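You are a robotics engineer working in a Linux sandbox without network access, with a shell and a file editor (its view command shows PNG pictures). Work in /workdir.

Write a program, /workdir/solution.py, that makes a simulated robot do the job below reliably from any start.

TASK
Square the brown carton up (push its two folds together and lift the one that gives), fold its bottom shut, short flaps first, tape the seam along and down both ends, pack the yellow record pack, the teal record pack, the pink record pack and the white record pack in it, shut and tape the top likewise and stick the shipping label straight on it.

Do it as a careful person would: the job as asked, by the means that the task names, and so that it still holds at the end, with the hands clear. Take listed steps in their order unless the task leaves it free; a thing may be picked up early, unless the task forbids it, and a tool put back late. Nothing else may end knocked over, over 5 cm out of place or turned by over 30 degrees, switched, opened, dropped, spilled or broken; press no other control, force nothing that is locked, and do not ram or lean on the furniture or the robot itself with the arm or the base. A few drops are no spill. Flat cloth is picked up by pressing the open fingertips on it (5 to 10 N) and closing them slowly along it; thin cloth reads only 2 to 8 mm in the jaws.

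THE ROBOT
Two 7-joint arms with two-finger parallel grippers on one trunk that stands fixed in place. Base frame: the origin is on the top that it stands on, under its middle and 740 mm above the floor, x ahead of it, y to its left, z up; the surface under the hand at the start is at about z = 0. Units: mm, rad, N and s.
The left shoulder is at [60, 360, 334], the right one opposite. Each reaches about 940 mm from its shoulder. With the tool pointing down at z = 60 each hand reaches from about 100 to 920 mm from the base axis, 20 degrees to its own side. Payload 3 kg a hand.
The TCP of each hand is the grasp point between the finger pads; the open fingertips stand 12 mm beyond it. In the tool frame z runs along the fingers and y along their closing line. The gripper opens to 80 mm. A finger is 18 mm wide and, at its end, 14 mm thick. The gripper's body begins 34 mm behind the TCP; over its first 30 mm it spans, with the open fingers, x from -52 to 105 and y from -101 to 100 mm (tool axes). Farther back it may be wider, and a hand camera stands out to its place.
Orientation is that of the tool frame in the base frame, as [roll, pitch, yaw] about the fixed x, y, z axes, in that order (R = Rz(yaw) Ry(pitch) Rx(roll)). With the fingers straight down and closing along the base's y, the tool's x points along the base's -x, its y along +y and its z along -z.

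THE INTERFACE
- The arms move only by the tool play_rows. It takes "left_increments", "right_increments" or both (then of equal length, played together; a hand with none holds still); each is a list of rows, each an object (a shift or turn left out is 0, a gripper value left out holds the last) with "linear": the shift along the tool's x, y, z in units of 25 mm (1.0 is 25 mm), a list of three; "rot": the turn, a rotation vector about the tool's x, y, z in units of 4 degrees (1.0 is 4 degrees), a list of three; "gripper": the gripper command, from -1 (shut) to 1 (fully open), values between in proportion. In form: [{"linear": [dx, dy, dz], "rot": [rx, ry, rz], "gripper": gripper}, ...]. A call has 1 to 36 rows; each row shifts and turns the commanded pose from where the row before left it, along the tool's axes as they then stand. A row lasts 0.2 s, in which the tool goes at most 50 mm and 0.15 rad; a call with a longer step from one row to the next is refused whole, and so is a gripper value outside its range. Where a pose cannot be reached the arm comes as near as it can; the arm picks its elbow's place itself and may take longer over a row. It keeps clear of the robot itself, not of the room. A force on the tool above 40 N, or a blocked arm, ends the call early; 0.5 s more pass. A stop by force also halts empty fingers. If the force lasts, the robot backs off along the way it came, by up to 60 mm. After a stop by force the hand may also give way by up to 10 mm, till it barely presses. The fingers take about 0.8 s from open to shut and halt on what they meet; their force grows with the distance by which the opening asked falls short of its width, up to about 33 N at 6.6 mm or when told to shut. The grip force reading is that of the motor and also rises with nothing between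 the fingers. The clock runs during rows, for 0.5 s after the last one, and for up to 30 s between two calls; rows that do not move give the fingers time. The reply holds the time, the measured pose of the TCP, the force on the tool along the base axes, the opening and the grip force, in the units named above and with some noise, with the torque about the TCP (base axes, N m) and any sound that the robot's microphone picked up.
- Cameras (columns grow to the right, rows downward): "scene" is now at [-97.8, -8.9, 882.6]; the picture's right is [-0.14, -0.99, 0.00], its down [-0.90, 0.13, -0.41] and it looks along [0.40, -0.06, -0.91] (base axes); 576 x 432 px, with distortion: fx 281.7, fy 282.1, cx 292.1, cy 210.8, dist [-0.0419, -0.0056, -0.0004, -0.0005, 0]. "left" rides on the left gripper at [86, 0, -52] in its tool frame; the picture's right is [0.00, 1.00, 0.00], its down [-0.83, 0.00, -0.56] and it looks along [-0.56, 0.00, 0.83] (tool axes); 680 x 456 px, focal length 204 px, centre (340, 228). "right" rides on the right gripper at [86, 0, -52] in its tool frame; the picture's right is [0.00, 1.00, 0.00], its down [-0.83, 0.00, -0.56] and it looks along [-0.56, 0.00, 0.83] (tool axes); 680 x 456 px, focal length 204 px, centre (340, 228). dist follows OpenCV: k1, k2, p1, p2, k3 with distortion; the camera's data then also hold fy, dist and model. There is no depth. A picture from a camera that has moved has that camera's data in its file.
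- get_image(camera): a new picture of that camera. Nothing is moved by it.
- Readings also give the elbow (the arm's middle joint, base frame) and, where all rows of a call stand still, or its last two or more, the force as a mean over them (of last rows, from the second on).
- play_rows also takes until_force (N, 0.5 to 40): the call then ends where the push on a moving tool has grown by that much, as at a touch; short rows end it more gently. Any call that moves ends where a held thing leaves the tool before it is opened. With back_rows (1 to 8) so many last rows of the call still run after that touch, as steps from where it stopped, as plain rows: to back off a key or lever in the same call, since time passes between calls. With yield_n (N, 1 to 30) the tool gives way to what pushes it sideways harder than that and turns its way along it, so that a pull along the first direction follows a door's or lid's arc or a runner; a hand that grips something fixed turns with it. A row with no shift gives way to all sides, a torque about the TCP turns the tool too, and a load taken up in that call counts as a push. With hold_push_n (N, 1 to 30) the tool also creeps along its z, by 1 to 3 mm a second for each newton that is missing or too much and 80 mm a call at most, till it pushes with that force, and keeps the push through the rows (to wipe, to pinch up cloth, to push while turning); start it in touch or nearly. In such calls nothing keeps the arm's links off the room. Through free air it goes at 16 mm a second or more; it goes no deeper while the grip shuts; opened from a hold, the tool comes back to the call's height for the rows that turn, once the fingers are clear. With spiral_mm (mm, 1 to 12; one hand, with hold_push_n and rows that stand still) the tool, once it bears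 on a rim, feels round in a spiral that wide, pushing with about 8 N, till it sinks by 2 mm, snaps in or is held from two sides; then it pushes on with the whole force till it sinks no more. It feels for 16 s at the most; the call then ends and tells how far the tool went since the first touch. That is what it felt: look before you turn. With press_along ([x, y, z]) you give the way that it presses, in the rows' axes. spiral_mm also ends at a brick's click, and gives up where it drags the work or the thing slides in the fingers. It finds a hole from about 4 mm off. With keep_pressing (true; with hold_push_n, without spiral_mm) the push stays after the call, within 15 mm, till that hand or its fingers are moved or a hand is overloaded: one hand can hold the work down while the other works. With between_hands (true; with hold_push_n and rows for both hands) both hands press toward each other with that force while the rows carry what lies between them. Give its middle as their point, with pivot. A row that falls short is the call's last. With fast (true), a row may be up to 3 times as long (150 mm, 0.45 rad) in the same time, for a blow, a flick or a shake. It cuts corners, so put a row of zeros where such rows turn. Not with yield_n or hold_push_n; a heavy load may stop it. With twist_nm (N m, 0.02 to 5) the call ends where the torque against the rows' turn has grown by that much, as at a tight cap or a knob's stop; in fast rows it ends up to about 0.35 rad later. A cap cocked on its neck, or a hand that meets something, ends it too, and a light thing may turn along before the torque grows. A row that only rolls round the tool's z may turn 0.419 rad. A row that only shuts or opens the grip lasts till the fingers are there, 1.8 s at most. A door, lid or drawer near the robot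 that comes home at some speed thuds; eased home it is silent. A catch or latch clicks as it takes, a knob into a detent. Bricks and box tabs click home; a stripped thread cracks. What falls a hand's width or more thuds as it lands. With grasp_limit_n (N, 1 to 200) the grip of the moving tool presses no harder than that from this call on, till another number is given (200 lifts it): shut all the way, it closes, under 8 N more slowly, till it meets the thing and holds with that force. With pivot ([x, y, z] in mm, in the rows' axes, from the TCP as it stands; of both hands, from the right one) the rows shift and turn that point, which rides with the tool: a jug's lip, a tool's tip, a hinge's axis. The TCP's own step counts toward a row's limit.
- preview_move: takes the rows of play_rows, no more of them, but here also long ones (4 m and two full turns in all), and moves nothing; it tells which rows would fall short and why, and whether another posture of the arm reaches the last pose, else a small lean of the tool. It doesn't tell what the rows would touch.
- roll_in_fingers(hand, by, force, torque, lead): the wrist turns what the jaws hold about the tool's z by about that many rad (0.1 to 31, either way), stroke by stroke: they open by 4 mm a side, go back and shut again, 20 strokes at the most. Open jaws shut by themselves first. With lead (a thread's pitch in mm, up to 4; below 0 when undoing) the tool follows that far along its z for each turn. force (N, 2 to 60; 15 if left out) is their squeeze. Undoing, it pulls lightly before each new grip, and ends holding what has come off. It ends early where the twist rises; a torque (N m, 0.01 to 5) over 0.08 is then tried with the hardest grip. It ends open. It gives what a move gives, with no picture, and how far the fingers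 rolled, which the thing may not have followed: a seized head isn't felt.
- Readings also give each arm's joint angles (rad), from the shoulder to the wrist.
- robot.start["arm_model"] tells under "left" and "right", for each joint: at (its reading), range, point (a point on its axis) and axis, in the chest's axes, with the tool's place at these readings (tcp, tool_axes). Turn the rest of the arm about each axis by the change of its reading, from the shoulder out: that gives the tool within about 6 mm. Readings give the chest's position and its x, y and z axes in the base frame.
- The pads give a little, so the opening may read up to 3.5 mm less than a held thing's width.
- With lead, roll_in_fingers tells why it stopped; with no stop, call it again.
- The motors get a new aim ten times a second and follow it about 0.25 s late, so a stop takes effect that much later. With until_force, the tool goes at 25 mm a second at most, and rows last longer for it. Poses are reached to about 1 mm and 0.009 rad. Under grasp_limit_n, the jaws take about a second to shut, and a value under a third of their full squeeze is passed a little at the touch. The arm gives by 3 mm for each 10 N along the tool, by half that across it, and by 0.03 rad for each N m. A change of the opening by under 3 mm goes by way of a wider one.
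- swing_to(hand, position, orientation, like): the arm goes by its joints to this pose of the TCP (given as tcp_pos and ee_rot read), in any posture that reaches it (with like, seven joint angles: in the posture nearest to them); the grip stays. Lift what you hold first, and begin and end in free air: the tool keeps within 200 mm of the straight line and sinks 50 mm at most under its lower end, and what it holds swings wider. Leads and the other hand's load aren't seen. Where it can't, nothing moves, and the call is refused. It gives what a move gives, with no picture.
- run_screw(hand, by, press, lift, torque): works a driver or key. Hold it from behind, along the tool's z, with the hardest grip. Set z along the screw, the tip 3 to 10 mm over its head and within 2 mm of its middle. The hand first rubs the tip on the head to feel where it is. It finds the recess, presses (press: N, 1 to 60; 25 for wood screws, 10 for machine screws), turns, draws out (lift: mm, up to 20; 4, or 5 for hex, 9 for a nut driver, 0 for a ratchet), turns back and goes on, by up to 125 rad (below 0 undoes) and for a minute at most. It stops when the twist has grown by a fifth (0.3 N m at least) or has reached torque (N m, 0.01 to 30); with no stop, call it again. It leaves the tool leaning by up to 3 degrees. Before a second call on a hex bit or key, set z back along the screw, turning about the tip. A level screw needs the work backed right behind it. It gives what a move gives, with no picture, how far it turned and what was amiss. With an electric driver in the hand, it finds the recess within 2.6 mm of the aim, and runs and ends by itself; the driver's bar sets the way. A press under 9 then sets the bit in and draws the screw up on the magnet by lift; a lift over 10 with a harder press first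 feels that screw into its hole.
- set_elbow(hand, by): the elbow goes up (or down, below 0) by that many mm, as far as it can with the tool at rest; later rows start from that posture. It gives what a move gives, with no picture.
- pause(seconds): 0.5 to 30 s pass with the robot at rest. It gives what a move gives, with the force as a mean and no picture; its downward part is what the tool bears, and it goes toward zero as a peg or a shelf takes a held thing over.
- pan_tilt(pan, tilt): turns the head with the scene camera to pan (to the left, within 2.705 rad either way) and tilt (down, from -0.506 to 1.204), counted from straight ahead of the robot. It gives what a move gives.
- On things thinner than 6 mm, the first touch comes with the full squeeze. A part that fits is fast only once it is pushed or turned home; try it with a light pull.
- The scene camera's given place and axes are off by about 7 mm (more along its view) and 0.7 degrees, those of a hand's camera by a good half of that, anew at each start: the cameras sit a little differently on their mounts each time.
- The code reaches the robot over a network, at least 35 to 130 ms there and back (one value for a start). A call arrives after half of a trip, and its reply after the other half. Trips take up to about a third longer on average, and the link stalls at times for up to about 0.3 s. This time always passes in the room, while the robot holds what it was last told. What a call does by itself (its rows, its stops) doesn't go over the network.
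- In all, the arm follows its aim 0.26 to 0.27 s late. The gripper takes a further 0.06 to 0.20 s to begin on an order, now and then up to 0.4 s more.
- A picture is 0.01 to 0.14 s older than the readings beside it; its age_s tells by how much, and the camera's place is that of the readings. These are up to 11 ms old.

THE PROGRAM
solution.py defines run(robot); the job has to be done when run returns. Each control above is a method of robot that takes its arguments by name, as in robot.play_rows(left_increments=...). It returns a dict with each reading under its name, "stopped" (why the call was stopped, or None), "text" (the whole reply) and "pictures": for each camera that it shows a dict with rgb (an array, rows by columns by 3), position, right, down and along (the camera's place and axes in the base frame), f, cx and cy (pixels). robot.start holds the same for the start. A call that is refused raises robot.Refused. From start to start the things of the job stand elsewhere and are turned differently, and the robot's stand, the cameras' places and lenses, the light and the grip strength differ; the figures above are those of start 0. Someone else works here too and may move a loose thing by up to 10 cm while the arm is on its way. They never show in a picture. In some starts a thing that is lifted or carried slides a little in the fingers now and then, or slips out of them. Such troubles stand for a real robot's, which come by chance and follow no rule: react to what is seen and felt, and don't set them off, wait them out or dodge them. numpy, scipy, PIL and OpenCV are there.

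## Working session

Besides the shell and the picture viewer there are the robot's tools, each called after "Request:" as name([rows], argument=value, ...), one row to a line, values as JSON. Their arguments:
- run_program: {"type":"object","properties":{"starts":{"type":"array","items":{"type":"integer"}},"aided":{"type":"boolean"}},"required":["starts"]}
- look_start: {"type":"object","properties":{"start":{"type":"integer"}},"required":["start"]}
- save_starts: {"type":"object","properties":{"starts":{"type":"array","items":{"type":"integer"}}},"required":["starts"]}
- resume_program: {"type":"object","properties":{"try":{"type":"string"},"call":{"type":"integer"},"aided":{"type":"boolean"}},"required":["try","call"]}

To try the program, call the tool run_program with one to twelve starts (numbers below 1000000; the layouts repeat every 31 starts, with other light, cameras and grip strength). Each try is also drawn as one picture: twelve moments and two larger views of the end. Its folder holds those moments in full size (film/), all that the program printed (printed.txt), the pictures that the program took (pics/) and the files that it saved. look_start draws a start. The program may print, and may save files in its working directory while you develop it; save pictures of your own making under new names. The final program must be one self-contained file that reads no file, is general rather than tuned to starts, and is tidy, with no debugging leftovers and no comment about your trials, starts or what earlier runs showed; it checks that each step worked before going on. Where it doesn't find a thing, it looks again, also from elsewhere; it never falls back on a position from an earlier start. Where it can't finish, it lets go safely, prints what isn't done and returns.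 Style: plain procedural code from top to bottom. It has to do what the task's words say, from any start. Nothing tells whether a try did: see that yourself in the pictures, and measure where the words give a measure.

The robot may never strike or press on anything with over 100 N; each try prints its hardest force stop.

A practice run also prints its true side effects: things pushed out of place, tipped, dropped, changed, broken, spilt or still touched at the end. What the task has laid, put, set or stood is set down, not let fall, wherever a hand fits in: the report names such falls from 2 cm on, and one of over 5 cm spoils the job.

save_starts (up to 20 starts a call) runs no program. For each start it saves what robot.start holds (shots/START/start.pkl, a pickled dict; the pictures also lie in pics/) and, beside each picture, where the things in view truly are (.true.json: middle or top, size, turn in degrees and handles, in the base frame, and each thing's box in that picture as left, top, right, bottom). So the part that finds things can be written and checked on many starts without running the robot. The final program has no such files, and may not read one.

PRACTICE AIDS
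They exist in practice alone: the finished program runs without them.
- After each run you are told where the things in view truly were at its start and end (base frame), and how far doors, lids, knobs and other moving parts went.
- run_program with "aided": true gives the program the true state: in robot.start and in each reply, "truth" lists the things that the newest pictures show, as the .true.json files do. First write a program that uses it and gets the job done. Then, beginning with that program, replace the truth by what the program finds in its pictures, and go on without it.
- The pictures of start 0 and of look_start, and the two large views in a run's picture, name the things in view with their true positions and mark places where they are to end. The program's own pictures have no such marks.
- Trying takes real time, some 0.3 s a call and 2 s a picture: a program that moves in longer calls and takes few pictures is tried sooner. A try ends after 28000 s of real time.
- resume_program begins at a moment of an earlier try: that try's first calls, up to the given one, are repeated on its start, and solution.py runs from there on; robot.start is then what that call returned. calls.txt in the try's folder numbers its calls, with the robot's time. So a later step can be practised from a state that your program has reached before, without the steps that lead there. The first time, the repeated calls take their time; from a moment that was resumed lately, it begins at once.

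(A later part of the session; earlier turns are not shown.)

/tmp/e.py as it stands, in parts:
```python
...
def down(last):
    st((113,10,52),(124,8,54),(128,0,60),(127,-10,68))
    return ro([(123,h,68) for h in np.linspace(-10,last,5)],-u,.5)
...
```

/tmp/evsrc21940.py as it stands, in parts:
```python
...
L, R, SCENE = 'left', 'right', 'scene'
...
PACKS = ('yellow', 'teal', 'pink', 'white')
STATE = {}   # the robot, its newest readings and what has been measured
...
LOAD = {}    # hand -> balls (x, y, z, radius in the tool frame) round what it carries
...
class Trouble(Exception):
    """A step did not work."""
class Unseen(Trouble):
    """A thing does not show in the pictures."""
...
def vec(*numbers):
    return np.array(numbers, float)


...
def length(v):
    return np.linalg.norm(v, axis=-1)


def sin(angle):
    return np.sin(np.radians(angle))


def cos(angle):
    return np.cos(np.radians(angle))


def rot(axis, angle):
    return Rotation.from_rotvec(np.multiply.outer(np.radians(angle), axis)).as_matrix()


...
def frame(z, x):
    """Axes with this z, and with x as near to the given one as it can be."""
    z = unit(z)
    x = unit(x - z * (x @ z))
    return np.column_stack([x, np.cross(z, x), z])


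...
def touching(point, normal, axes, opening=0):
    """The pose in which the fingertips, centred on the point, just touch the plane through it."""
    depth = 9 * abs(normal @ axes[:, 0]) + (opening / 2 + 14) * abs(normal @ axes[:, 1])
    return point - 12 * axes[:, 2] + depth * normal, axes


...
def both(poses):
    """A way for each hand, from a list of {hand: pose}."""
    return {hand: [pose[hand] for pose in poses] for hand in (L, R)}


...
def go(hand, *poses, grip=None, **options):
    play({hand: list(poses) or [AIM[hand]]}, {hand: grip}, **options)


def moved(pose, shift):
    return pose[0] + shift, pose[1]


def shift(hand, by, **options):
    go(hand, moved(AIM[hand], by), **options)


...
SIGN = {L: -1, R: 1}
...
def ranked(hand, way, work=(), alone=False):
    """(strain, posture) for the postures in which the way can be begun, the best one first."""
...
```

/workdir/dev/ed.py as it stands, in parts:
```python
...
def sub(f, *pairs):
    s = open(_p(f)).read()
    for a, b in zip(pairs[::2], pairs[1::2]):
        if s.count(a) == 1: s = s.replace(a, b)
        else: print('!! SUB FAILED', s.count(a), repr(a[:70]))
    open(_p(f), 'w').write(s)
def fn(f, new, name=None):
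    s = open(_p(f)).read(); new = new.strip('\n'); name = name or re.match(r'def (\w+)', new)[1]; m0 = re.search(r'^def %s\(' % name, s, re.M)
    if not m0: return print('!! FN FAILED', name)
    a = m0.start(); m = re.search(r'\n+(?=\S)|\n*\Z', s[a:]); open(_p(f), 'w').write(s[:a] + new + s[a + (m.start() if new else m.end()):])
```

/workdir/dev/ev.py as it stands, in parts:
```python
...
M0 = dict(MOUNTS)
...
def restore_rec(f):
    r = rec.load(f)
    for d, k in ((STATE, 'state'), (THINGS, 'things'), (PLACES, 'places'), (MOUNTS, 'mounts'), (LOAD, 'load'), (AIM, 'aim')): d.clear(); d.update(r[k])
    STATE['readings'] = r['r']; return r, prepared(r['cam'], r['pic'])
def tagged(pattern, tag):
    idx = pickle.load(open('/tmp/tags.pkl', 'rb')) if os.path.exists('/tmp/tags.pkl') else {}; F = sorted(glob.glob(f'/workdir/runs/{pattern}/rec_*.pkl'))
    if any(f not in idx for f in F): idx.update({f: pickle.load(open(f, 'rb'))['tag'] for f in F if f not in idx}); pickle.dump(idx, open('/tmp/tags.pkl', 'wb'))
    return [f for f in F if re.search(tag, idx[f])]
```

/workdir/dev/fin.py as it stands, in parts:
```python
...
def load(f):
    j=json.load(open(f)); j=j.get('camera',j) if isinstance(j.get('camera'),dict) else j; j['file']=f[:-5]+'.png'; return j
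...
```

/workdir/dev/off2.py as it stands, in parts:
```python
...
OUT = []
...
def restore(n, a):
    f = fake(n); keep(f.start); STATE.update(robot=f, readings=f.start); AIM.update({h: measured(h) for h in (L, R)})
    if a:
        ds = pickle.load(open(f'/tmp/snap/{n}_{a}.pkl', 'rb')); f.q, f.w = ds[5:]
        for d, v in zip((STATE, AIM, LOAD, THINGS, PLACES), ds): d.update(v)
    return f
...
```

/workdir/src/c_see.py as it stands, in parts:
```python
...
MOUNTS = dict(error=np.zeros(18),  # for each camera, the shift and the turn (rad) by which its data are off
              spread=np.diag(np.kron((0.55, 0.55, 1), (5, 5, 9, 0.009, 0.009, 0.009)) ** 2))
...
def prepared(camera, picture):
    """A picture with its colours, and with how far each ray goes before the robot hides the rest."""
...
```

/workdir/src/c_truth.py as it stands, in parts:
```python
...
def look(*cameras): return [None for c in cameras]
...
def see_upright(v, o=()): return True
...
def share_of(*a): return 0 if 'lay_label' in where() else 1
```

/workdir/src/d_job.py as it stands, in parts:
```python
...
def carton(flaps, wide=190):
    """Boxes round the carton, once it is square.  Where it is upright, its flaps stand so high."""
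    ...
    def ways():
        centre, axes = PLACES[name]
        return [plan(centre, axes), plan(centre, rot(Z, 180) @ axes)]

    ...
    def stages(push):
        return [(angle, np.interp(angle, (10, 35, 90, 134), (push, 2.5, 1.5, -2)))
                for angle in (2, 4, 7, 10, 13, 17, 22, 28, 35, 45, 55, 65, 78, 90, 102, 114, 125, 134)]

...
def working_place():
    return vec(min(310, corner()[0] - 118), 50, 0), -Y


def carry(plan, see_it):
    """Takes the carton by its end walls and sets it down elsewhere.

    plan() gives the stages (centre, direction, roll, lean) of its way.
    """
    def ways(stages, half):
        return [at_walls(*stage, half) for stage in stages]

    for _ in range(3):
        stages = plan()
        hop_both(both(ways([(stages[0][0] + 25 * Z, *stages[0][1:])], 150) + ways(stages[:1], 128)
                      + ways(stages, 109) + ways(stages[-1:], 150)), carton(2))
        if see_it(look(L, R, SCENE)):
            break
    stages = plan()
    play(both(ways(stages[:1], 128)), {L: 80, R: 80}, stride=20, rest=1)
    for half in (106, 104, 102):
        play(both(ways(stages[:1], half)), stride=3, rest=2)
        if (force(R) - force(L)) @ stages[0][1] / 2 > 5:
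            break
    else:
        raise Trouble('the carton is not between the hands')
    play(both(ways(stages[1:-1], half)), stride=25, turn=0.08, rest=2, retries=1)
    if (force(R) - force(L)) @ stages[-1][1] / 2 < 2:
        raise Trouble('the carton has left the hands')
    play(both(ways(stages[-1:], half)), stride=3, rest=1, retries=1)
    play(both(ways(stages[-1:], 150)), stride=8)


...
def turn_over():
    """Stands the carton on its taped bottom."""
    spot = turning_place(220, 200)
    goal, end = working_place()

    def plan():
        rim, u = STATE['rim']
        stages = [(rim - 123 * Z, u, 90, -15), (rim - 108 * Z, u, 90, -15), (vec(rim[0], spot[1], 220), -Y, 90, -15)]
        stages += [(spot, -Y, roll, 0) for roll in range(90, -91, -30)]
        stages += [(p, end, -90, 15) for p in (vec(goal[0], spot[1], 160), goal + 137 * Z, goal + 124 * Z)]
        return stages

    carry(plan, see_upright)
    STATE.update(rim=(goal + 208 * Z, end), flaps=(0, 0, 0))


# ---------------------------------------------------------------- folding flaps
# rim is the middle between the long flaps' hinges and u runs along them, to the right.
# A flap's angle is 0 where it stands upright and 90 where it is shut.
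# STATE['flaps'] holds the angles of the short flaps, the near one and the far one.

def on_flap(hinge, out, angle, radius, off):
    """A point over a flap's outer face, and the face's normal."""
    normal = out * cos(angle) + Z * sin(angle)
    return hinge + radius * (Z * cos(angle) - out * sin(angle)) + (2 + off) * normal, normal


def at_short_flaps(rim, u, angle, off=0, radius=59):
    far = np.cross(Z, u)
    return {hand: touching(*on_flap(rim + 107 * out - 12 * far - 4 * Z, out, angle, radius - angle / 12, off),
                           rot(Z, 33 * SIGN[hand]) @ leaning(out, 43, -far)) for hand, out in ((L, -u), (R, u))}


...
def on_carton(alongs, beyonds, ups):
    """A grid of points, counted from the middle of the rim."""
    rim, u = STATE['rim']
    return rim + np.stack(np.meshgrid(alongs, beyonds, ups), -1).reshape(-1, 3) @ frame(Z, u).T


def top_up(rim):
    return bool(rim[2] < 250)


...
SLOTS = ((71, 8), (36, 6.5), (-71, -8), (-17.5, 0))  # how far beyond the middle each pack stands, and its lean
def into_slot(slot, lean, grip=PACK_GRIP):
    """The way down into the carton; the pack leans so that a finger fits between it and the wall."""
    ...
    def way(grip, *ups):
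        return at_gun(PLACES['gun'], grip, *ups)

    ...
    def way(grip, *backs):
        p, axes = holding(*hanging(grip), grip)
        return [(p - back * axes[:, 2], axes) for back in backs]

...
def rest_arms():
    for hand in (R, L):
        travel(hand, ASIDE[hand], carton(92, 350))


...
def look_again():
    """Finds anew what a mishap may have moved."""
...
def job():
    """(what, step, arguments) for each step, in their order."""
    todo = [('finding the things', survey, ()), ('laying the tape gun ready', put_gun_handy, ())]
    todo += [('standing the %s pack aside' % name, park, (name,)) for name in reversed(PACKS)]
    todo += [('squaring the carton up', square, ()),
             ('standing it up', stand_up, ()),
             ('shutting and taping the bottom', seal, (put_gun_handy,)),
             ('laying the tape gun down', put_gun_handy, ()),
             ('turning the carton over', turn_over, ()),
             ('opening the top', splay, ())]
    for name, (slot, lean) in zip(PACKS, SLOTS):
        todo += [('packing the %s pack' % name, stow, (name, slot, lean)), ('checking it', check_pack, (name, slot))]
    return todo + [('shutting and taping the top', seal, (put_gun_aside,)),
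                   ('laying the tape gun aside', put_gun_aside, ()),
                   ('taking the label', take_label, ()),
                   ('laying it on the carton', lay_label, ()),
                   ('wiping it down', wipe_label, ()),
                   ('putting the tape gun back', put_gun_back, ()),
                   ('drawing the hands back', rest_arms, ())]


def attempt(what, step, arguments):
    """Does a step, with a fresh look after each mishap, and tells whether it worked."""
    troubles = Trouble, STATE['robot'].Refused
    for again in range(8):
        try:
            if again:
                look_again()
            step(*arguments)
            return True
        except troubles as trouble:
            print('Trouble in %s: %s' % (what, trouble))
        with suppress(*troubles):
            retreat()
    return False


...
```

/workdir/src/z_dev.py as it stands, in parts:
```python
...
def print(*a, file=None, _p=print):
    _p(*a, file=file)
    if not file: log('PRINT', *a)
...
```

View /tmp/m.png

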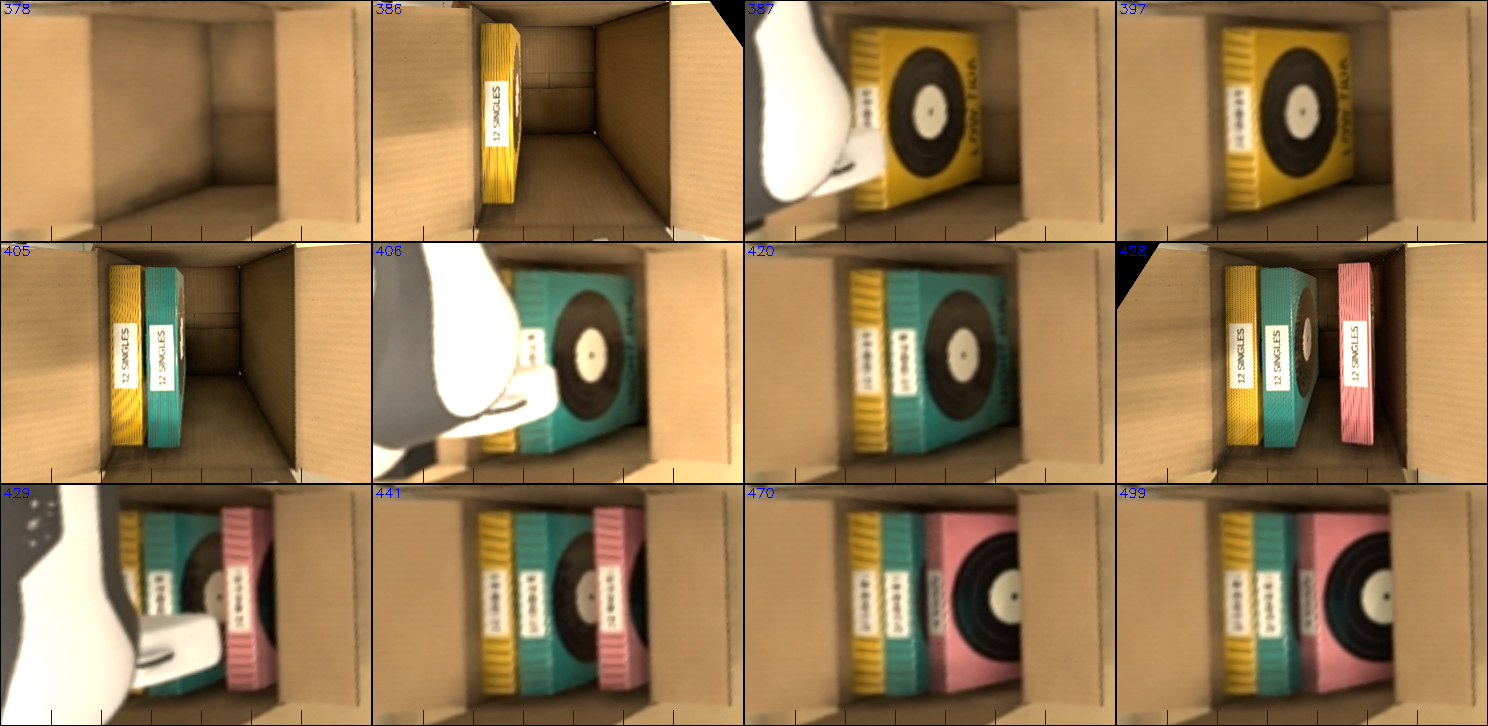

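```bash
cd /workdir/dev && cat ../src/z_dev.py; cat exp_s.py; cat ed.py
```

```text
import sys, pickle, traceback, time
np.set_printoptions(precision=1, suppress=True, linewidth=200)
DEV = dict(n=0, truth={}, fresh={}, was={})
def log(*a):
    with open('log.txt', 'a') as f: print(*a, file=f)
def where():
    out = []; f = sys._getframe(1)
    while f:
        n = f.f_code.co_name
        if f.f_globals.get('DEV') is DEV and n not in ('where', 'command', 'play', 'go', 'shift', 'run', 'look', 'dev_look', 'swing', 'take_best', 'travel', '<genexpr>', '<listcomp>', '<module>', 'part', 'seal', 'stayed'):
            out.append(n + ('.' + f.f_locals['name'] if isinstance(f.f_locals.get('name'), str) and n in ('shut', 'park', 'stow') else ''))
        f = f.f_back
    return '/'.join(out[::-1])
def keep(r):
    DEV['n'] += 1; DEV['fresh'] = {t['name']: t for t in r.get('truth', [])}; DEV['truth'].update(DEV['fresh']); out = []
    for n, t in sorted(DEV['fresh'].items()):
        if 'now' in t:
            if abs(t['now'] - DEV['was'].get(n, 0)) > 2.5: DEV['was'][n] = t['now']; out.append('%s=%.0f' % (''.join(w[0] for w in n.split()[2:]).replace('tf', 'T').replace('bf', 'B'), t['now']))
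        elif n in ('brown carton inside', 'leaflet', 'label feeder') or n.split()[0] in THINGS or n.split()[-1] in THINGS:
            c = vec(*t.get('centre', t.get('top')), 2 * t['yaw'])
            if np.abs(c - DEV['was'].setdefault(n, c)).max() > 3: DEV['was'][n] = c; out.append('%s(%d,%d,%d y%d)' % ('box' if 'carton' in n else n.split()[0].upper(), *c[:3], t['yaw']))
    return ' '.join(out)
def true_upright(T, z):
    s = 1 if z < 250 else -1; A = []; B = []
    for side, o, d in (('front', s, 91.5), ('back', -s, 91.5), ('left', 1j, 107), ('right', -1j, 107)):
        for part in (' wall', ' top flap', ' bottom flap'):
            t = T.get(('brown carton ' + side + part).replace(' front wall', ''))
            if t: A.append(o * (d - (0 if part == ' wall' else 45 * sin(t['now'])))); B.append(complex(*t['centre'][:2]))
    A, B = np.array(A), np.array(B)
    if len(A) < 2 or A.std() < 35: return
    w = np.sum((B - B.mean()) * (A - A.mean()).conj()); w /= abs(w); c = B.mean() - w * A.mean(); u = -1j * w
    return vec(c.real, c.imag, z), vec(u.real, u.imag, 0)
def dev_look(c):
    r = STATE['robot'].get_image(camera=c); s = keep(r); pic = r['pictures'][c]
    if s: log('#%d look' % DEV['n'], s)
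    pickle.dump(dict(cam=c, tag=where(), pic=dict(pic, rgb=cv2.imencode('.png', pic['rgb'])[1]), truth=DEV['fresh'], known=DEV['truth'], things=THINGS, places=PLACES, mounts=MOUNTS, load=LOAD, aim=AIM, state={k: v for k, v in STATE.items() if k not in ('robot', 'readings')}, r={k: v for k, v in STATE['readings'].items() if k not in ('pictures', 'truth')}), open('rec_%03d.pkl' % DEV['n'], 'wb'))
    return prepared(c, pic)
if '_t' not in globals():
    def look(*cameras): return [dev_look(c) for c in cameras]
    _locate, _share_of = locate, share_of
    def locate(name, *a, **k):
        b = _locate(name, *a, **k); log('    see#%d' % DEV['n'], name, b['pose'][0][:2].round(), '%.0f' % azimuth(b['pose'][1][:, 0]), 'sh%.0f' % (100 * b['share']), b['values'].round()); return b
    def share_of(c, *a):
        v = _share_of(c, *a); log('    share#%d' % DEV['n'], c, '%.2f' % v); return 1 if DEV.get('lenient') else v
KNOWN = ['stops so far', 'stopped', 'text', 'time_s', 'chest position', 'chest axes', 'head pan, tilt', 'truth', 'pictures'] + [h + k for h in (L, R) for k in ('_tcp_pos', '_ee_rot', '_ft_force', '_wrist_torque', '_width', '_grasp_force', '_joint angles', '_elbow', '_mean force')]
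_command = command
def command(name, **a):
    sw = name == 'swing_to' and [where(), a['hand'], joints(a['hand']).tolist(), np.round(a['like'], 3).tolist(), joints(other(a['hand'])).tolist(), STATE['readings']['time_s'] + time.process_time() - DEV.get('cpu', 0)]
    try: return _command(name, **a)
    except STATE['robot'].Refused as e: log('  REFUSED', where(), e); a = None; raise
    finally:
        DEV['cpu'] = time.process_time()
        if sw:
            with open('swings.txt', 'a') as f: f.write(repr(sw + [STATE['readings']['time_s'], a and joints(sw[1]).tolist()]) + '\n')
        if a:
            r = STATE['readings']; s = keep(r)
            hs = [h for h in (L, R) if h + '_increments' in a]
            extra = {k[:70]: str(r[k])[:40] for k in r if k not in KNOWN and 'allow' not in k and not k.startswith('stopped')}
            stop = r['stopped'] and ('touch' if "row's line" in r['stopped'] else 'STOP ' + r['stopped'][:110])
            if name == 'swing_to' and np.abs(joints(a['hand']) - a['like']).max() > .25: extra['MISSED'] = (joints(a['hand']) - a['like']).round(1).tolist()
            if hs or extra or stop or s:
                log('#%d %d %s' % (DEV['n'], r['time_s'], where()), *['%s(%.0f,%.0f,%.0f) F(%d,%d,%d) w%.0f' % (h[0], *measured(h)[0], *force(h).round(), width(h)) for h in hs], s, stop or '', extra or '')
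_take_best = take_best
def take_best(options, work):
    c = min(o[0] for o in options)
    if c > .5: log('  COST %.2f' % c, where())
    return _take_best(options, work)
_run = run
def print(*a, file=None, _p=print):
    _p(*a, file=file)
    if not file: log('PRINT', *a)
def run(robot):
    keep(robot.start); DEV['n'] = 0
    try: _run(robot)
    except Exception: log(traceback.format_exc()[-900:])
    look(SCENE); log('END cpu %.0f' % time.process_time())

def run(robot):
    log(keep(robot.start)); DEV['n']=0
    STATE.update(robot=robot, readings=robot.start); AIM.update({hand: measured(hand) for hand in (L, R)})
    views=look(L,R,SCENE); see_fingers(views[0]); see_fingers(views[1])
    for c in (L,R): STATE[c,'table colour']=STATE[SCENE,'table colour']
    STATE['table']=vec(650,-830,0); THINGS['wall']=box(STATE['table']+vec(50,650,300),(100,3000,1500))
    note('leaflet',(vec(546,-234,0)-21.4*rot(Z,-92)[:,1],rot(Z,-92))); note('feeder',(vec(279,-447,75),rot(Z,-194))); note('gun',(vec(162,-655,29),rot(Z,22)))
    for n,p in zip(PACKS,((407,-531),(400,-750),(459,-749),(519,-749))): note(n,(vec(*p,92),rot(Z,90)))
    STATE.update(lying=(vec(368,346,94),rot(Z,-91)@X),skew=8)
    for c in (L,R): STATE[c,'table colour']=np.array(TC[c])
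    see_lying(views); log('SKEW',STATE['skew'])
    retreat(); look_again()
    for s in job()[6:8]: log('STEP',attempt(*s))
    see_upright(look(L,R,SCENE))
TC={'left': [4.5960001945495605, 0.1850000023841858, 0.35899999737739563], 'right': [4.747000217437744, 0.18000000715255737, 0.3409999907016754]}
import re
def _p(f): return f if f.startswith('/') else '/workdir/src/' + f + '.py'
def sub(f, *pairs):
    s = open(_p(f)).read()
    for a, b in zip(pairs[::2], pairs[1::2]):
        if s.count(a) == 1: s = s.replace(a, b)
        else: print('!! SUB FAILED', s.count(a), repr(a[:70]))
    open(_p(f), 'w').write(s)
def fn(f, new, name=None):
    s = open(_p(f)).read(); new = new.strip('\n'); name = name or re.match(r'def (\w+)', new)[1]; m0 = re.search(r'^def %s\(' % name, s, re.M)
    if not m0: return print('!! FN FAILED', name)
    a = m0.start(); m = re.search(r'\n+(?=\S)|\n*\Z', s[a:]); open(_p(f), 'w').write(s[:a] + new + s[a + (m.start() if new else m.end()):])
```

```bash
cd /workdir/dev && cat off2.py | head -80; awk '{print}' ../runs/098_start330/calls.txt | sed -n '374,390p;515,540p' | tr '\n' ';'
```

```text
import json, sys, builtins
sys.path.insert(0, '/workdir/dev')
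for _f in ('a_base', 'b_arm', 'c_truth', 'd_job', 'z_dev'): exec(compile(open('/workdir/src/%s.py' % _f).read(), '/workdir/src/%s.py' % _f, 'exec'))
print = builtins.print
GUNS = {0:(154,-582,10),1:(142,-627,-3),2:(222,-617,6),3:(198,-688,13),4:(216,-628,12),5:(165,-617,-7),6:(148,-583,-19),7:(108,-598,-2),8:(167,-594,7),9:(142,-557,-1),10:(163,-579,14),11:(175,-669,0),21:(150,-660,0),25:(158,-598,-2),12:(204,-643,-2),13:(226,-593,0),14:(145,-534,9),15:(138,-606,-20),16:(251,-610,1),17:(150,-646,-8),18:(153,-514,-2),19:(149,-540,-6),20:(180,-508,-4),23:(135,-638,-7),22:(161,-616,14)}
OUT = []
def log(*a):
    if 'COST' in str(a[0]) and float(a[0].split()[1]) > .8: OUT.append('%s:c%s' % (a[1], a[0].split()[1]))
    elif 'Traceback' in str(a[0]) or 'Error' in str(a[0]): print(*a)
class Fake:
    class Refused(Exception): pass
    def __init__(s, n):
        r = pickle.load(open(f'/workdir/shots/{n%31}/start.pkl', 'rb')); s.q = {h: np.array(r[h + '_joint angles']) for h in (L, R)}; s.w = {L: 80., R: 80.}; s.t = 0; s.worst = {}
        s.start = s.reply()
        s.start['truth'] = [t for c in ['scene','left','right'] for t in json.load(open(f'/workdir/shots/{n%31}/pics/000_{c}.true.json'))['things']]
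        g = GUNS.get(n, GUNS[25]); s.start['truth'].append(dict(name='red tape gun', centre=[*g[:2], 29], yaw=g[2]))
    def reply(s, stopped=None):
        r = dict(time_s=s.t, stopped=stopped, heard='rip, snap'); w = where()
        for h in (L, R):
            p, Q = tool(h, s.q[h]); wd = s.w[h] or (30 if 'take_pack' in w else 22 if 'take_gun' in w else 0)
            fz = 5 if 'label' in w else (13.5 if 'tape' in w else 9.5) if h == L else (2.7 if 'tape' in w else 5); fy = -8 * SIGN[h]
            if h == R and 'roll_on' in w:
                fr = sys._getframe()
                while fr.f_code.co_name != 'roll_on': fr = fr.f_back
                fy = -fr.f_locals['newtons'] * np.sign(fr.f_locals['into'][1]); DEV['steep'] = fr.f_back.f_locals['steep']
            r.update({h + '_tcp_pos': p, h + '_ee_rot': Rotation.from_matrix(Q).as_euler('xyz'), h + '_ft_force': [0, fy, fz], h + '_width': wd, h + '_joint angles': s.q[h]})
        return r
    def check(s):
        body = BODY.copy(); B = {}; v = {}
        for h in (L, R):
            body[:6, 2] = BODY[:6, 2] - np.sign(BODY[:6, 2]) * (40 - s.w[h] / 2); B[h] = c, r = balls(h, s.q[h], body)
            v['lim' + h[0]] = np.minimum(s.q[h] - LOWEST, HIGHEST - s.q[h]).min() * 200; v['own' + h[0]] = apart(c[:30], r[:30], c[-10:], r[-10:])
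            for n, b in [*zip(('post', 'foot', 'bracket', 'table'), FIXED), *THINGS.items()]: v[h[0] + '-' + n] = gap(c[6:-4], r[6:-4], b).min()
        v['arms'] = apart(*B[L], *B[R])
        if R in LOAD:
            ld = LOAD[R]; p, Q = tool(R, s.q[R]); c = p + ld[:, :3] @ Q.T
            for n, b in [('post', FIXED[0]), *THINGS.items()]: v['load-' + n] = gap(c, ld[:, 3], b).min() + 12
            if 'lay_label' not in where(): v['load-L'] = apart(c, ld[:, 3], *B[L]) + 8
        w = where().split('/')[0]
        for k in v:
            if v[k] < s.worst.get((w, k), (7,))[0]: s.worst[w, k] = v[k], dict(s.q), room()
    def play_rows(s, **kw):
        hs = [h for h in (L, R) if h + '_increments' in kw]; P = {h: tool(h, s.q[h]) for h in hs}; n = len(kw[hs[0] + '_increments'])
        for k in range(n if 'until_force' not in kw else int(n * (.5 if len(hs) == 2 else .65))):
            for h in hs:
                row = kw[h + '_increments'][k]; p, Q = P[h]
                new = p + Q @ vec(*row['linear']) * 25, Q @ Rotation.from_rotvec(np.radians(vec(*row['rot']) * 4)).as_matrix()
                s.q[h] = trace(h, s.q[h], [P[h], new])[-1, 0]; P[h] = new
                if 'gripper' in row: s.w[h] = 40 * row['gripper'] + 40
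            s.t += .2
            if k % 3 == 0: s.check()
        s.t += .6; s.check(); return s.reply("row's line" if 'until_force' in kw else None)
    def swing_to(s, hand, position, orientation, like):
        for q in np.linspace(s.q[hand], like, 7)[1:]: s.q[hand] = q; s.check()
        s.t += 2.5; return s.reply()
    def set_elbow(s, hand, by):
        qs = postures(hand, tool(hand, s.q[hand]))
        for _ in range(60):
            near = qs[np.abs(qs - s.q[hand]).max(1) < .3]
            if len(near): s.q[hand] = near[np.argmax(links(hand, near)[0][:, 3, 2])]
        s.t += 3; s.check(); return s.reply()
    def get_image(s, camera): return {'pictures': {camera: None}}
def fake(n):
    for d in (STATE, AIM, LOAD, THINGS, PLACES, DEV['truth'], OUT): d.clear()
    DEV['fake'] = 1; DEV['table'] = json.load(open('/workdir/dev/tables.json'))[str(n)]; return Fake(n)
def views(items, out='/tmp/m.png', vs=((0, 90), (20, 25), (180, 15)), sc=.42):
    from model import draw
    cv2.imwrite(out, np.vstack([np.hstack([draw([np.column_stack(balls(h, q)) for h, q in qs.items()], [dict(c=b['centre'], h=b['half'], Q=b['axes'], name='', col=(120,160,200) if b['half'][1] < 700 else (200,220,230)) for b in boxes if b['half'][2] < 400], az, el, c=(250, -50, 250), sc=sc, size=(500, 380)) for az, el in vs]) for qs, boxes in items]))

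import os
os.makedirs('/tmp/snap', exist_ok=True)
_src = open('/workdir/src/b_arm.py').read(); _s = _src[_src.index('def strain'):_src.index('def ranked')].replace('def strain', 'def parts')
exec(_s[:_s.index('    return (np.exp')] + '    return dict(palm=palm, slack=slack*100, arm=arm, own=own, stretch=stretch*100, inward=inward)\n')
def restore(n, a):
    f = fake(n); keep(f.start); STATE.update(robot=f, readings=f.start); AIM.update({h: measured(h) for h in (L, R)})
    if a:
        ds = pickle.load(open(f'/tmp/snap/{n}_{a}.pkl', 'rb')); f.q, f.w = ds[5:]
        for d, v in zip((STATE, AIM, LOAD, THINGS, PLACES), ds): d.update(v)
    return f
def part(n, a=0, b=99):
374 767.8 s get_image;375 769.4 s play_rows;376 769.5 s get_image;377 771.2 s play_rows;378 772.4 s play_rows;379 777.5 s play_rows;380 777.6 s get_image;381 780.7 s play_rows;382 780.8 s get_image;383 785.5 s play_rows;384 788.6 s play_rows;385 790.0 s play_rows;386 791.9 s play_rows;387 793.3 s play_rows;388 793.4 s get_image;389 793.7 s get_image;390 798.4 s swing_to;515 1019.7 s play_rows;516 1019.8 s get_image;517 1021.3 s play_rows;518 1023.0 s play_rows;519 1027.6 s play_rows;520 1027.8 s get_image;521 1030.1 s play_rows;522 1030.2 s get_image;523 1034.6 s play_rows;524 1035.9 s play_rows;525 1038.1 s play_rows;526 1040.0 s play_rows;527 1041.2 s play_rows;528 1041.3 s get_image;529 1041.7 s get_image;530 1047.2 s play_rows;531 1049.4 s play_rows;532 1050.5 s swing_to;533 1053.7 s swing_to;534 1056.5 s swing_to;535 1057.3 s swing_to;536 1057.5 s get_image;537 1063.5 s play_rows;538 1065.8 s play_rows;539 1066.8 s swing_to;540 1068.0 s swing_to;
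```

```bash
cd /workdir/dev && cat > _t.py <<'E'
from ev import *
import collections
res=collections.defaultdict(list)
def strips(name,slot,view):
    s=np.sign(slot)
    return [share_of(name,[view],on_carton(range(-80,81,10),slot-s*(off+np.arange(-6,7,4)),[-17])) for off in (-4,32)]
for run in sorted(glob.glob('/workdir/runs/093*')+glob.glob('/workdir/runs/087*')+glob.glob('/workdir/runs/078*')):
    F=[f for f in tagged(run.split('/')[-1],'check_pack')]
    F=[f for f in F if rec.load(f)['cam']=='right']
    for f,name,(slot,lean) in zip(F,PACKS[:3],SLOTS):
        r,view=restore_rec(f); res[name].append(strips(name,slot,view))
for n,a in res.items(): a=np.array(a); print(n,len(a)); print(np.sort(a[:,0]).round(2)[:6].tolist(),np.sort(a[:,1]).round(2)[-6:].tolist())
# 330
def pic(n):
    f=glob.glob('/workdir/runs/098_start330/pics/%d_*.json'%n)[0]; j=json.load(open(f)); j={k:(np.array(v) if isinstance(v,list) else v) for k,v in j.items()}; j['rgb']=cv2.imread(f[:-5]+'.png')[...,::-1]; return j
print(sorted(os.listdir('/workdir/runs/098_start330/pics'))[:12])
STATE['rim']=(vec(305,55,208),rot(Z,2)@-Y); MOUNTS.update(M0)
for n,k in ((386,0),(405,1),(428,2)):
    v=prepared('right',pic(n)); v['free'][:]=1e9
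    print(n,strips(PACKS[k],SLOTS[k][0],v))
E
OMP_NUM_THREADS=1 python3 _t.py; grep -h "stow" ../runs/093_start210/log.txt | head -14; grep -h "turn_over" ../runs/093_start210/log.txt
```

```text
yellow 36
[0.49, 0.5, 0.5, 0.51, 0.51, 0.51] [0.07, 0.07, 0.07, 0.07, 0.09, 0.09]
teal 36
[0.68, 0.69, 0.69, 0.71, 0.71, 0.71] [0.0, 0.0, 0.0, 0.0, 0.0, 0.0]
pink 36
[0.59, 0.59, 0.59, 0.59, 0.59, 0.59] [0.0, 0.0, 0.0, 0.0, 0.0, 0.0]
['000_left.json', '000_left.png', '000_right.json', '000_right.png', '000_scene.json', '000_scene.png', '001_left.json', '001_left.png', '002_right.json', '002_right.png', '003_scene.json', '003_scene.png']
386 [0.5147058823529411, 0.0]
405 [1.0, 0.0]
428 [0.0, 0.6617647058823529]
#335 687 attempt/stow.yellow/take_pack r(523,-528,216) F(1,0,1) w48   
#337 688 attempt/stow.yellow/take_pack r(521,-526,175) F(0,0,-1) w48   
#338 689 attempt/stow.yellow/take_pack/grasp r(521,-526,175) F(0,0,0) w31   
#339 693 attempt/stow.yellow r(381,-196,490) F(0,0,-6) w31   
#341 696 attempt/stow.yellow r(343,58,500) F(0,0,-5) w31   
#343 701 attempt/stow.yellow r(357,59,196) F(0,1,-6) w31   
#344 704 attempt/stow.yellow/feel r(356,58,183) F(0,0,-5) w31  touch 
#345 705 attempt/stow.yellow/let_go r(356,58,183) F(0,0,-1) w40   
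#346 707 attempt/stow.yellow r(354,59,226) F(-1,0,0) w40   
#347 708 attempt/stow.yellow r(354,59,333) F(0,0,1) w40   
#354 719 attempt/stow.teal/take_pack r(392,-748,218) F(0,0,0) w48   
#356 720 attempt/stow.teal/take_pack r(392,-748,177) F(0,0,0) w48   
#357 722 attempt/stow.teal/take_pack/grasp r(392,-747,177) F(0,0,0) w32   
#358 726 attempt/stow.teal r(378,-196,492) F(1,0,-6) w32   
#303 608 attempt/turn_over/carry l(317,196,174) F(0,0,0) w80 r(305,-88,174) F(0,0,0) w80   
#304 610 attempt/turn_over/carry l(317,176,174) F(0,8,2) w79 r(307,-69,174) F(-1,-7,4) w80   
#305 618 attempt/turn_over/carry l(376,290,220) F(-1,7,-1) w80 r(374,48,220) F(1,-7,-1) w80   
#306 624 attempt/turn_over/carry l(316,173,136) F(0,5,-2) w80 r(311,-72,136) F(0,-6,0) w80   
#307 626 attempt/turn_over/carry l(314,173,125) F(0,7,4) w79 r(313,-72,125) F(-1,-7,4) w80   
#308 628 attempt/turn_over/carry l(313,214,126) F(-1,0,0) w79 r(314,-114,125) F(-1,0,1) w80   
```

```bash
cd /workdir/dev && cat > _e.py <<'E'
from ed import *
fn('d_job', '''
def leans(name, slot, lean):
    """Looks whether the pack is in its slot, and tells whether it has stayed leaning as it was set down."""
    def share(view, beyonds):
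        return share_of(name, [view], on_carton(range(-80, 81, 10), slot + beyonds, -18))

    views = look(R, SCENE)
    see_upright(views)
    if max(share(view, np.arange(-30, 31, 5)) for view in views) < 0.15:
        raise Unseen('the %s pack does not show in the carton' % name)
    outer, inner = (share(views[0], np.sign(lean) * (np.arange(-2, 11, 4) - inward)) for inward in (0, 36))
    return inner > outer + 0.2


def check_pack(name, slot, lean):
    """Sees to it that the pack stands upright in its slot, which it may take a push on its top to do."""
    if leans(name, slot, lean):
        beside, against = (moved(into_slot(slot - by * np.sign(lean), 0)[-1], -10 * Z) for by in (65, 32))
        go(R, moved(beside, 140 * Z), grip=0, rest=3)
        go(R, beside, against, beside, stride=8)
        shift(R, 140 * Z)
        if leans(name, slot, lean):
            raise Trouble('the %s pack does not stand upright' % name)
''', 'check_pack')
sub('d_job',
"""    for name, (slot, lean) in zip(PACKS, SLOTS):
        todo += [('packing the %s pack' % name, stow, (name, slot, lean)), ('checking it', check_pack, (name, slot))]
""", """    for name, slot in zip(PACKS, SLOTS):
        todo += [('packing the %s pack' % name, stow, (name, *slot)), ('checking it', check_pack, (name, *slot))]
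""",
'''def carry(plan, see_it):
    """Takes the carton by its end walls and sets it down elsewhere.

    plan() gives the stages (centre, direction, roll, lean) of its way.
    """''', '''def carry(plan, see_it, newtons=5, bulk=(2,)):
    """Takes the carton by its end walls, with that force, and sets it down elsewhere.

    plan() gives the stages (centre, direction, roll, lean) of its way, and carton(*bulk) the room that it takes.
    """''',
"ways(stages[-1:], 150)), carton(2))", "ways(stages[-1:], 150)), carton(*bulk))",
"for half in (106, 104, 102):", "for half in (106, 104, 102, 100):",
"@ stages[0][1] / 2 > 5:", "@ stages[0][1] / 2 > newtons:",
'''    STATE.update(rim=(goal + 208 * Z, end), flaps=(0, 0, 0))
''', '''    STATE.update(rim=(goal + 208 * Z, end), flaps=(0, 0, 0))


def bring_back():
    """Slides the upright carton back to the working place, if it has been shifted far from there."""
    goal, end = working_place()

    def plan():
        rim, u = STATE['rim']
        height, *hold = (124, -90, 15) if top_up(rim) else (196, -50, 24)
        return [(vec(*p[:2], height + up), along, *hold)
                for p, along, up in ((rim, u, 0), (rim, u, 2), (goal, end, 2), (goal, end, 0))]

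    if length((STATE['rim'][0] - goal)[:2]) > 35 or STATE['rim'][1] @ end < cos(14):
        carry(plan, see_upright, 12, (92, 350))
        STATE['rim'] = goal + STATE['rim'][0] * Z, end
        see_upright(look(L, R, SCENE))
        rest_arms()
''',
"""            if again:
                look_again()
            step(*arguments)""", """            if again:
                look_again()
            if again in (1, 4) and 'rim' in STATE and not LOAD:
                bring_back()
            step(*arguments)""")
E
python3 _e.py; sed -n 80,130p off2.py; cat ../src/c_truth.py; ls /tmp/snap | wc -l
```

```text
def part(n, a=0, b=99):
    f = restore(n, a)
    for k, (what, step, args) in list(enumerate(job()))[a:b + 1]:
        try: step(*args)
        except Trouble as e: OUT.append('STOP %d %s' % (k, e)); break
        if step is seal: OUT.append('steep%d' % DEV['steep'])
        pickle.dump([{k: v for k, v in STATE.items() if k != 'robot'}, AIM, LOAD, THINGS, PLACES, f.q, f.w], open(f'/tmp/snap/{n}_{k+1}.pkl', 'wb'))
    return f
HUSH = {'l-table': 4, 'r-gun': 3}
if __name__ == '__main__' and sys.argv[0].endswith('off2.py'):
    a, b = map(int, sys.argv[1].split('-'))
    for n in map(int, sys.argv[2:]):
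        t = time.time()
        try: f = part(n, a, b)
        except FileNotFoundError: continue
        w = ['%s:%s=%d' % (*k, v[0]) for k, v in f.worst.items() if v[0] < HUSH.get(k[1], 99)]
        if w or OUT: print(n, 't%d cpu%d' % (f.t, time.time() - t), *OUT, '|', *w, flush=True)
_t = open('/workdir/src/c_see.py').read(); exec(_t)
def look(*cameras): return [None for c in cameras]
def see_fingers(v): pass
def see_table(v): STATE['table'] = vec(*DEV['table'], 0); THINGS['wall'] = box(STATE['table'] + vec(50, 650, 300), (100, 3000, 1500))
def see(name, views, anywhere=False, shaded=False):
    if name in PLACES: note(name, PLACES[name]); return True
    t = DEV['truth'][dict(leaflet='leaflet', gun='red tape gun', carton='brown carton inside', feeder='shipping label').get(name, name + ' record pack')]; Q = rot(Z, t['yaw']); c = vec(*t.get('centre', t.get('top'))[:2], LIES[name][0])
    note(name, dict(leaflet=(c - 21.4 * Q[:, 1], Q), carton=(c + Q @ vec(90, 96.5, 0), Q), feeder=(c, rot(Z, -90) @ Q)).get(name, (c, Q))); return True
def see_lying(v): return True
def see_upright(v, o=()): return True
def see_held(n, grip, margin=0): return grip
def see_label(v, m, f, held): return m, 0
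def share_of(*a): return 0 if 'lay_label' in where() else 1
702
```

```bash
cd /workdir/dev && cat > bb.py <<'E'
"""bb.py layout: offline feasibility of bring_back"""
from off2 import *
import off2
_c=off2.carry
off2.carry=lambda p,s,n=5,b=(2,): _c(p,s,5,b)
n=int(sys.argv[1])
for a in (12,8):
  for dx,dy,dt in ((60,0,0),(90,20,0),(-70,0,0),(0,90,10),(0,-90,-10),(50,-60,20),(-50,60,-25),(0,0,30)):
    f=restore(n,a); off2.rest_arms(); rim,u=STATE['rim']; STATE['rim']=rim+vec(dx,dy,0),rot(Z,dt)@u
    try: off2.bring_back(); r='ok'
    except Trouble as e: r=str(e)
    print(n,a,dx,dy,dt,r,*OUT,*['%s:%s=%d' % (*k, v[0]) for k, v in f.worst.items()],flush=True)
E
export OMP_NUM_THREADS=1; python3 bb.py 20 > /tmp/o1.txt 2>&1 & python3 bb.py 7 > /tmp/o2.txt 2>&1; wait; cat /tmp/o1.txt /tmp/o2.txt
```

```text
20 12 60 0 0 ok bring_back/<lambda>/carry/hop_both:c1.99 bring_back:r-leaflet=-1
20 12 90 20 0 no posture of the arms reaches there bring_back/<lambda>/carry/hop_both:c1014.78
20 12 -70 0 0 ok
20 12 0 90 10 ok
20 12 0 -90 -10 ok
20 12 50 -60 20 no posture of the arms reaches there bring_back/<lambda>/carry/hop_both:c1060.93
20 12 -50 60 -25 ok
20 12 0 0 30 no posture of the arms reaches there bring_back/<lambda>/carry/hop_both:c7.36
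20 8 60 0 0 ok
20 8 90 20 0 ok bring_back/<lambda>/carry/hop_both:c1.26 bring_back:r-leaflet=0
20 8 -70 0 0 no posture of the arms reaches there bring_back/<lambda>/carry/hop_both:c334186.20
20 8 0 90 10 ok
20 8 0 -90 -10 ok
20 8 50 -60 20 no posture of the arms reaches there bring_back/<lambda>/carry/hop_both:c2605232.37
20 8 -50 60 -25 no posture of the arms reaches there bring_back/<lambda>/carry/hop_both:c7.82
20 8 0 0 30 the left arm does not reach there
7 12 60 0 0 no posture of the arms reaches there bring_back/<lambda>/carry/hop_both:c11.18
7 12 90 20 0 no posture of the arms reaches there bring_back/<lambda>/carry/hop_both:c2650.14
7 12 -70 0 0 ok
7 12 0 90 10 ok
7 12 0 -90 -10 ok bring_back:r-feeder=3
7 12 50 -60 20 no posture of the arms reaches there bring_back/<lambda>/carry/hop_both:c8520.51
7 12 -50 60 -25 ok
7 12 0 0 30 no posture of the arms reaches there bring_back/<lambda>/carry/hop_both:c48.63
7 8 60 0 0 ok
7 8 90 20 0 no posture of the arms reaches there bring_back/<lambda>/carry/hop_both:c9.48
7 8 -70 0 0 the left arm does not reach there
7 8 0 90 10 ok bring_back/<lambda>/carry/hop_both:c3.62 bring_back:ownl=-4 bring_back:liml=-2
7 8 0 -90 -10 ok bring_back/<lambda>/carry/hop_both:c1.15 bring_back:limr=4
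7 8 50 -60 20 no posture of the arms reaches there bring_back/<lambda>/carry/hop_both:c2054018.42
7 8 -50 60 -25 no posture of the arms reaches there bring_back/<lambda>/carry/hop_both:c13.40
7 8 0 0 30 the left arm does not reach there
```

```bash
cd /workdir/dev && cat > bb2.py <<'E'
from off2 import *
import off2
n=int(sys.argv[1])
D=((60,0,0),(90,20,0),(-70,0,0),(0,90,10),(0,-90,-10),(50,-60,20),(-50,60,-25),(0,0,30),(0,0,-30))
for a in (12,8):
  f=restore(n,a); off2.rest_arms(); rim0,u0=STATE['rim']; goal,end=working_place()
  for hold in ((0,15),(30,10),(60,0),(-30,18),(180,-30),(150,-30),(120,-25),(-150,-25),(90,-15),(90,-22),(-90,15)):
    out=[]
    for dx,dy,dt in D:
        rim,u=STATE['rim']=rim0+vec(dx,dy,0),rot(Z,dt)@u0
        def aw(c,u,roll,lean,half):
            facing=u if abs(roll)!=90 else -Y; x=rot(facing,roll)@Z
            return {hand: touching(c + half * side * u, side * u, frame(-side * facing * cos(lean) - x * sin(lean), x)) for hand, side in SIGN.items()}
        W=both([aw(vec(*rim[:2],200),u,*hold,150),aw(vec(*rim[:2],175),u,*hold,109),aw(vec(*goal[:2],175),end,*hold,109),aw(vec(*goal[:2],175),end,*hold,150)])
        out.append('%4.1f/%4.1f'%tuple(min(ranked(h,W[h],carton(92,350),alone=True)[0][0],99) for h in (L,R)))
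    print(n,a,'%4d %3d'%hold,*out,flush=True)
E
export OMP_NUM_THREADS=1; python3 bb2.py 20 > /tmp/o1.txt 2>&1 & python3 bb2.py 7 > /tmp/o2.txt 2>&1; wait; cat /tmp/o1.txt /tmp/o2.txt
```

```text
20 12    0  15  0.7/ 0.3  1.8/ 0.3  1.3/ 0.7 23.9/ 0.3  0.9/ 0.3  2.1/ 0.3  1.7/99.0 99.0/ 0.3  0.5/99.0
20 12   30  10  2.2/ 0.3  3.5/ 0.3  1.1/ 0.8 99.0/ 0.3  0.6/ 0.4  1.4/ 0.3  1.0/99.0 99.0/ 0.3  0.7/99.0
20 12   60   0  0.2/ 0.2  0.2/ 0.2 99.0/ 3.0  0.8/ 0.2  0.3/ 2.2 99.0/ 1.9  0.2/99.0 48.1/99.0  0.1/99.0
20 12  -30  18  0.4/ 0.2  0.4/ 0.2 99.0/ 0.3  0.7/ 0.2  0.4/ 0.4 16.2/22.7  0.4/99.0 99.0/16.0  0.2/99.0
20 12  180 -30  1.7/ 0.2  1.7/ 0.2  0.9/ 0.9 99.0/ 0.2  0.4/ 0.7  1.8/ 0.3  1.8/99.0 99.0/ 0.5  3.9/99.0
20 12  150 -30  0.2/ 0.1  0.3/ 0.2 99.0/ 0.5  0.5/ 0.2  0.2/99.0 32.5/10.7  0.3/ 9.1 99.0/ 0.2  0.1/99.0
20 12  120 -25  0.1/ 0.1  0.1/ 0.8  0.3/ 0.3  0.1/ 0.1  0.1/ 0.2  0.5/99.0  0.1/29.6 99.0/99.0  0.1/22.9
20 12 -150 -25  0.2/ 0.3  0.3/ 0.3  4.1/20.3  1.0/ 0.3  0.2/ 7.6 99.0/ 1.1 16.1/99.0 99.0/ 1.8 37.5/99.0
20 12   90 -15  0.1/ 0.1  0.1/ 0.2  0.9/ 0.4  0.1/ 0.1  0.1/ 0.1  0.1/ 0.1  0.1/ 0.6  0.7/ 0.1  0.1/ 0.5
20 12   90 -22  0.1/ 0.1  0.1/99.0  0.2/ 0.2  0.1/ 0.1  0.1/ 0.1  0.1/23.2  0.1/ 0.3  0.4/ 0.1  0.1/ 0.2
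20 12  -90  15  0.2/ 0.2  0.2/ 2.5  0.6/ 0.5  0.2/ 0.2  0.2/ 0.2  0.2/ 0.8  0.2/ 0.6  1.2/ 0.2  0.2/ 0.6
20 8    0  15  0.5/ 0.3  0.9/ 0.3  1.4/ 0.3 99.0/ 0.3  0.9/ 0.3  4.3/ 6.0  0.9/99.0 99.0/ 2.4  0.7/99.0
20 8   30  10  0.6/ 0.3  1.2/ 0.3  1.2/ 0.4 99.0/ 0.3  0.6/ 0.4  2.0/ 2.0  1.1/99.0 99.0/ 1.4  0.7/99.0
20 8   60   0  0.3/ 0.1  0.2/ 0.2 99.0/ 1.3  5.2/ 0.2  0.3/ 2.4 99.0/99.0  0.2/41.4 99.0/99.0  0.1/26.4
20 8  -30  18  0.3/ 0.2  0.3/ 1.3 99.0/ 0.3  6.2/ 0.2  0.4/99.0 17.4/99.0  0.5/ 5.7 99.0/99.0  0.2/ 9.8
20 8  180 -30  0.5/ 0.3  1.6/ 0.2  2.6/ 0.2 99.0/ 0.2  0.3/ 0.2  7.9/ 0.3  2.0/99.0 99.0/ 0.3  2.1/99.0
20 8  150 -30  0.1/ 0.2  0.2/ 1.2 99.0/ 0.5  2.5/ 0.2  0.1/ 0.5 34.5/99.0  0.3/ 2.8 99.0/15.9  0.2/ 7.6
20 8  120 -25  0.1/ 0.1  0.1/40.7  3.1/ 0.1  0.2/ 0.1  0.1/ 0.1 99.0/99.0  0.1/ 7.2 99.0/99.0  0.1/21.5
20 8 -150 -25  0.2/ 0.3  0.2/ 0.3 99.0/ 3.3  1.3/ 0.3  0.2/ 1.3 99.0/ 0.9 16.3/99.0 99.0/ 0.7 16.2/99.0
20 8   90 -15  0.1/ 0.1  0.1/ 0.3  1.0/ 0.3  0.1/ 0.1  0.1/ 0.1  0.1/ 0.2  0.2/ 0.5  2.4/ 0.1  0.1/ 0.4
20 8   90 -22  0.1/ 0.3  0.1/99.0  0.4/ 0.2  0.1/ 0.1  0.1/ 0.1  0.1/99.0  0.2/ 0.2  0.9/ 0.4  0.1/ 0.2
20 8  -90  15  0.2/ 0.2  0.2/21.3  1.2/ 0.3  0.2/ 0.2  0.2/ 0.2  0.2/ 6.3  0.2/ 0.5  2.4/ 0.2  0.2/ 0.5
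7 12    0  15  5.4/ 0.3  5.3/ 0.4  1.6/ 1.9 99.0/ 0.3  0.7/ 0.9  5.2/ 2.1  6.3/99.0 99.0/ 1.4  5.3/99.0
7 12   30  10  0.8/ 0.6 14.5/ 0.7  1.6/ 1.5 99.0/ 0.4  0.6/ 1.0  2.4/ 1.6 19.0/10.4 99.0/ 1.4  7.8/99.0
7 12   60   0  0.9/ 0.4  0.8/ 0.5 99.0/10.5  5.5/ 0.4  1.8/20.8  8.2/99.0  0.8/99.0 99.0/99.0  0.6/99.0
7 12  -30  18  0.8/ 0.4  0.9/ 0.6 99.0/ 0.7  9.3/ 0.5  0.8/ 0.6  7.3/99.0  2.9/99.0 99.0/99.0  0.6/99.0
7 12  180 -30  0.7/ 0.2 23.3/ 0.2  5.1/ 7.6 99.0/ 0.2  0.3/ 3.4 19.1/ 1.0 26.2/99.0 99.0/ 1.2 24.4/99.0
7 12  150 -30  0.4/ 0.2  0.6/ 0.6 99.0/ 0.3  7.0/ 0.3  0.4/ 1.0 12.3/99.0  1.0/99.0 99.0/ 2.0  0.6/99.0
7 12  120 -25  0.2/ 0.2  0.1/ 5.7  5.2/ 4.1  0.3/ 0.1  0.1/99.0 99.0/99.0  0.2/15.0 99.0/99.0 10.9/16.0
7 12 -150 -25  0.6/ 0.8  0.6/ 0.9 99.0/99.0 99.0/ 0.9  0.6/99.0 99.0/ 4.3 99.0/99.0 99.0/ 7.2 99.0/99.0
7 12   90 -15  0.1/ 0.2  0.1/ 0.8  3.1/ 5.3  0.2/ 0.1  0.1/ 0.2  0.3/77.8  0.2/ 6.3 26.7/ 0.1  0.1/ 5.0
7 12   90 -22  0.1/ 0.9  0.1/99.0  1.0/ 0.6  0.1/ 0.1  0.1/ 0.2  0.1/99.0  0.2/96.3  1.4/ 1.1  0.1/ 0.9
7 12  -90  15  0.2/ 0.2  0.2/12.9  3.1/ 3.4  0.2/ 0.2  0.2/ 0.3  0.4/78.0  0.2/ 5.6 13.0/ 0.2  0.2/ 3.4
7 8    0  15  0.7/ 0.6  5.2/ 0.3  2.4/ 0.7 99.0/ 0.4  0.6/ 0.7 99.0/99.0  7.2/99.0 99.0/55.2  6.3/99.0
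7 8   30  10  0.5/ 0.6  0.8/ 1.2  2.0/ 0.8 99.0/ 1.0  0.6/ 0.7 99.0/56.8  9.4/99.0 99.0/53.6  7.7/99.0
7 8   60   0  2.3/ 0.4  0.9/ 0.5 99.0/ 4.5 99.0/ 0.5  2.2/19.5 11.2/99.0  1.0/99.0 99.0/99.0  0.6/99.0
7 8  -30  18  0.6/ 0.4  0.9/ 9.9 99.0/ 0.3 99.0/ 0.4  0.7/ 1.0 11.0/99.0  1.5/99.0 99.0/99.0  0.8/99.0
7 8  180 -30  0.3/ 0.3  0.7/ 0.3 99.0/ 1.3 99.0/ 0.3  0.3/ 0.9 99.0/ 1.2 32.8/99.0 99.0/ 0.7 23.7/99.0
7 8  150 -30  0.4/ 0.3  0.4/ 8.5 99.0/ 0.3 99.0/ 0.4  0.4/99.0 14.5/99.0  1.0/99.0 99.0/99.0  0.7/99.0
7 8  120 -25  0.2/ 0.2  0.2/99.0 99.0/ 0.4  1.1/ 0.1  0.2/ 0.3 99.0/99.0  0.3/13.0 99.0/99.0  0.1/ 8.8
7 8 -150 -25  0.6/ 0.8  0.6/ 0.8 99.0/99.0 99.0/ 0.8  0.9/ 9.0 99.0/ 5.7 99.0/99.0 99.0/10.2 99.0/99.0
7 8   90 -15  0.1/ 0.2  0.1/ 5.2  5.3/ 6.2  0.5/ 0.1  0.2/ 0.2  0.8/32.4  0.3/ 4.7 99.0/ 0.2  0.1/ 4.8
7 8   90 -22  0.1/ 6.8  0.1/99.0  1.4/ 0.4  0.1/ 0.1  0.1/ 0.1  0.1/99.0  0.2/ 0.7  3.1/14.7  0.1/ 0.5
7 8  -90  15  0.2/ 0.2  0.2/99.0  5.1/ 3.2  0.2/ 0.2  0.2/ 0.2  0.8/98.9  0.4/ 4.1 99.0/ 0.3  0.2/ 3.4
```

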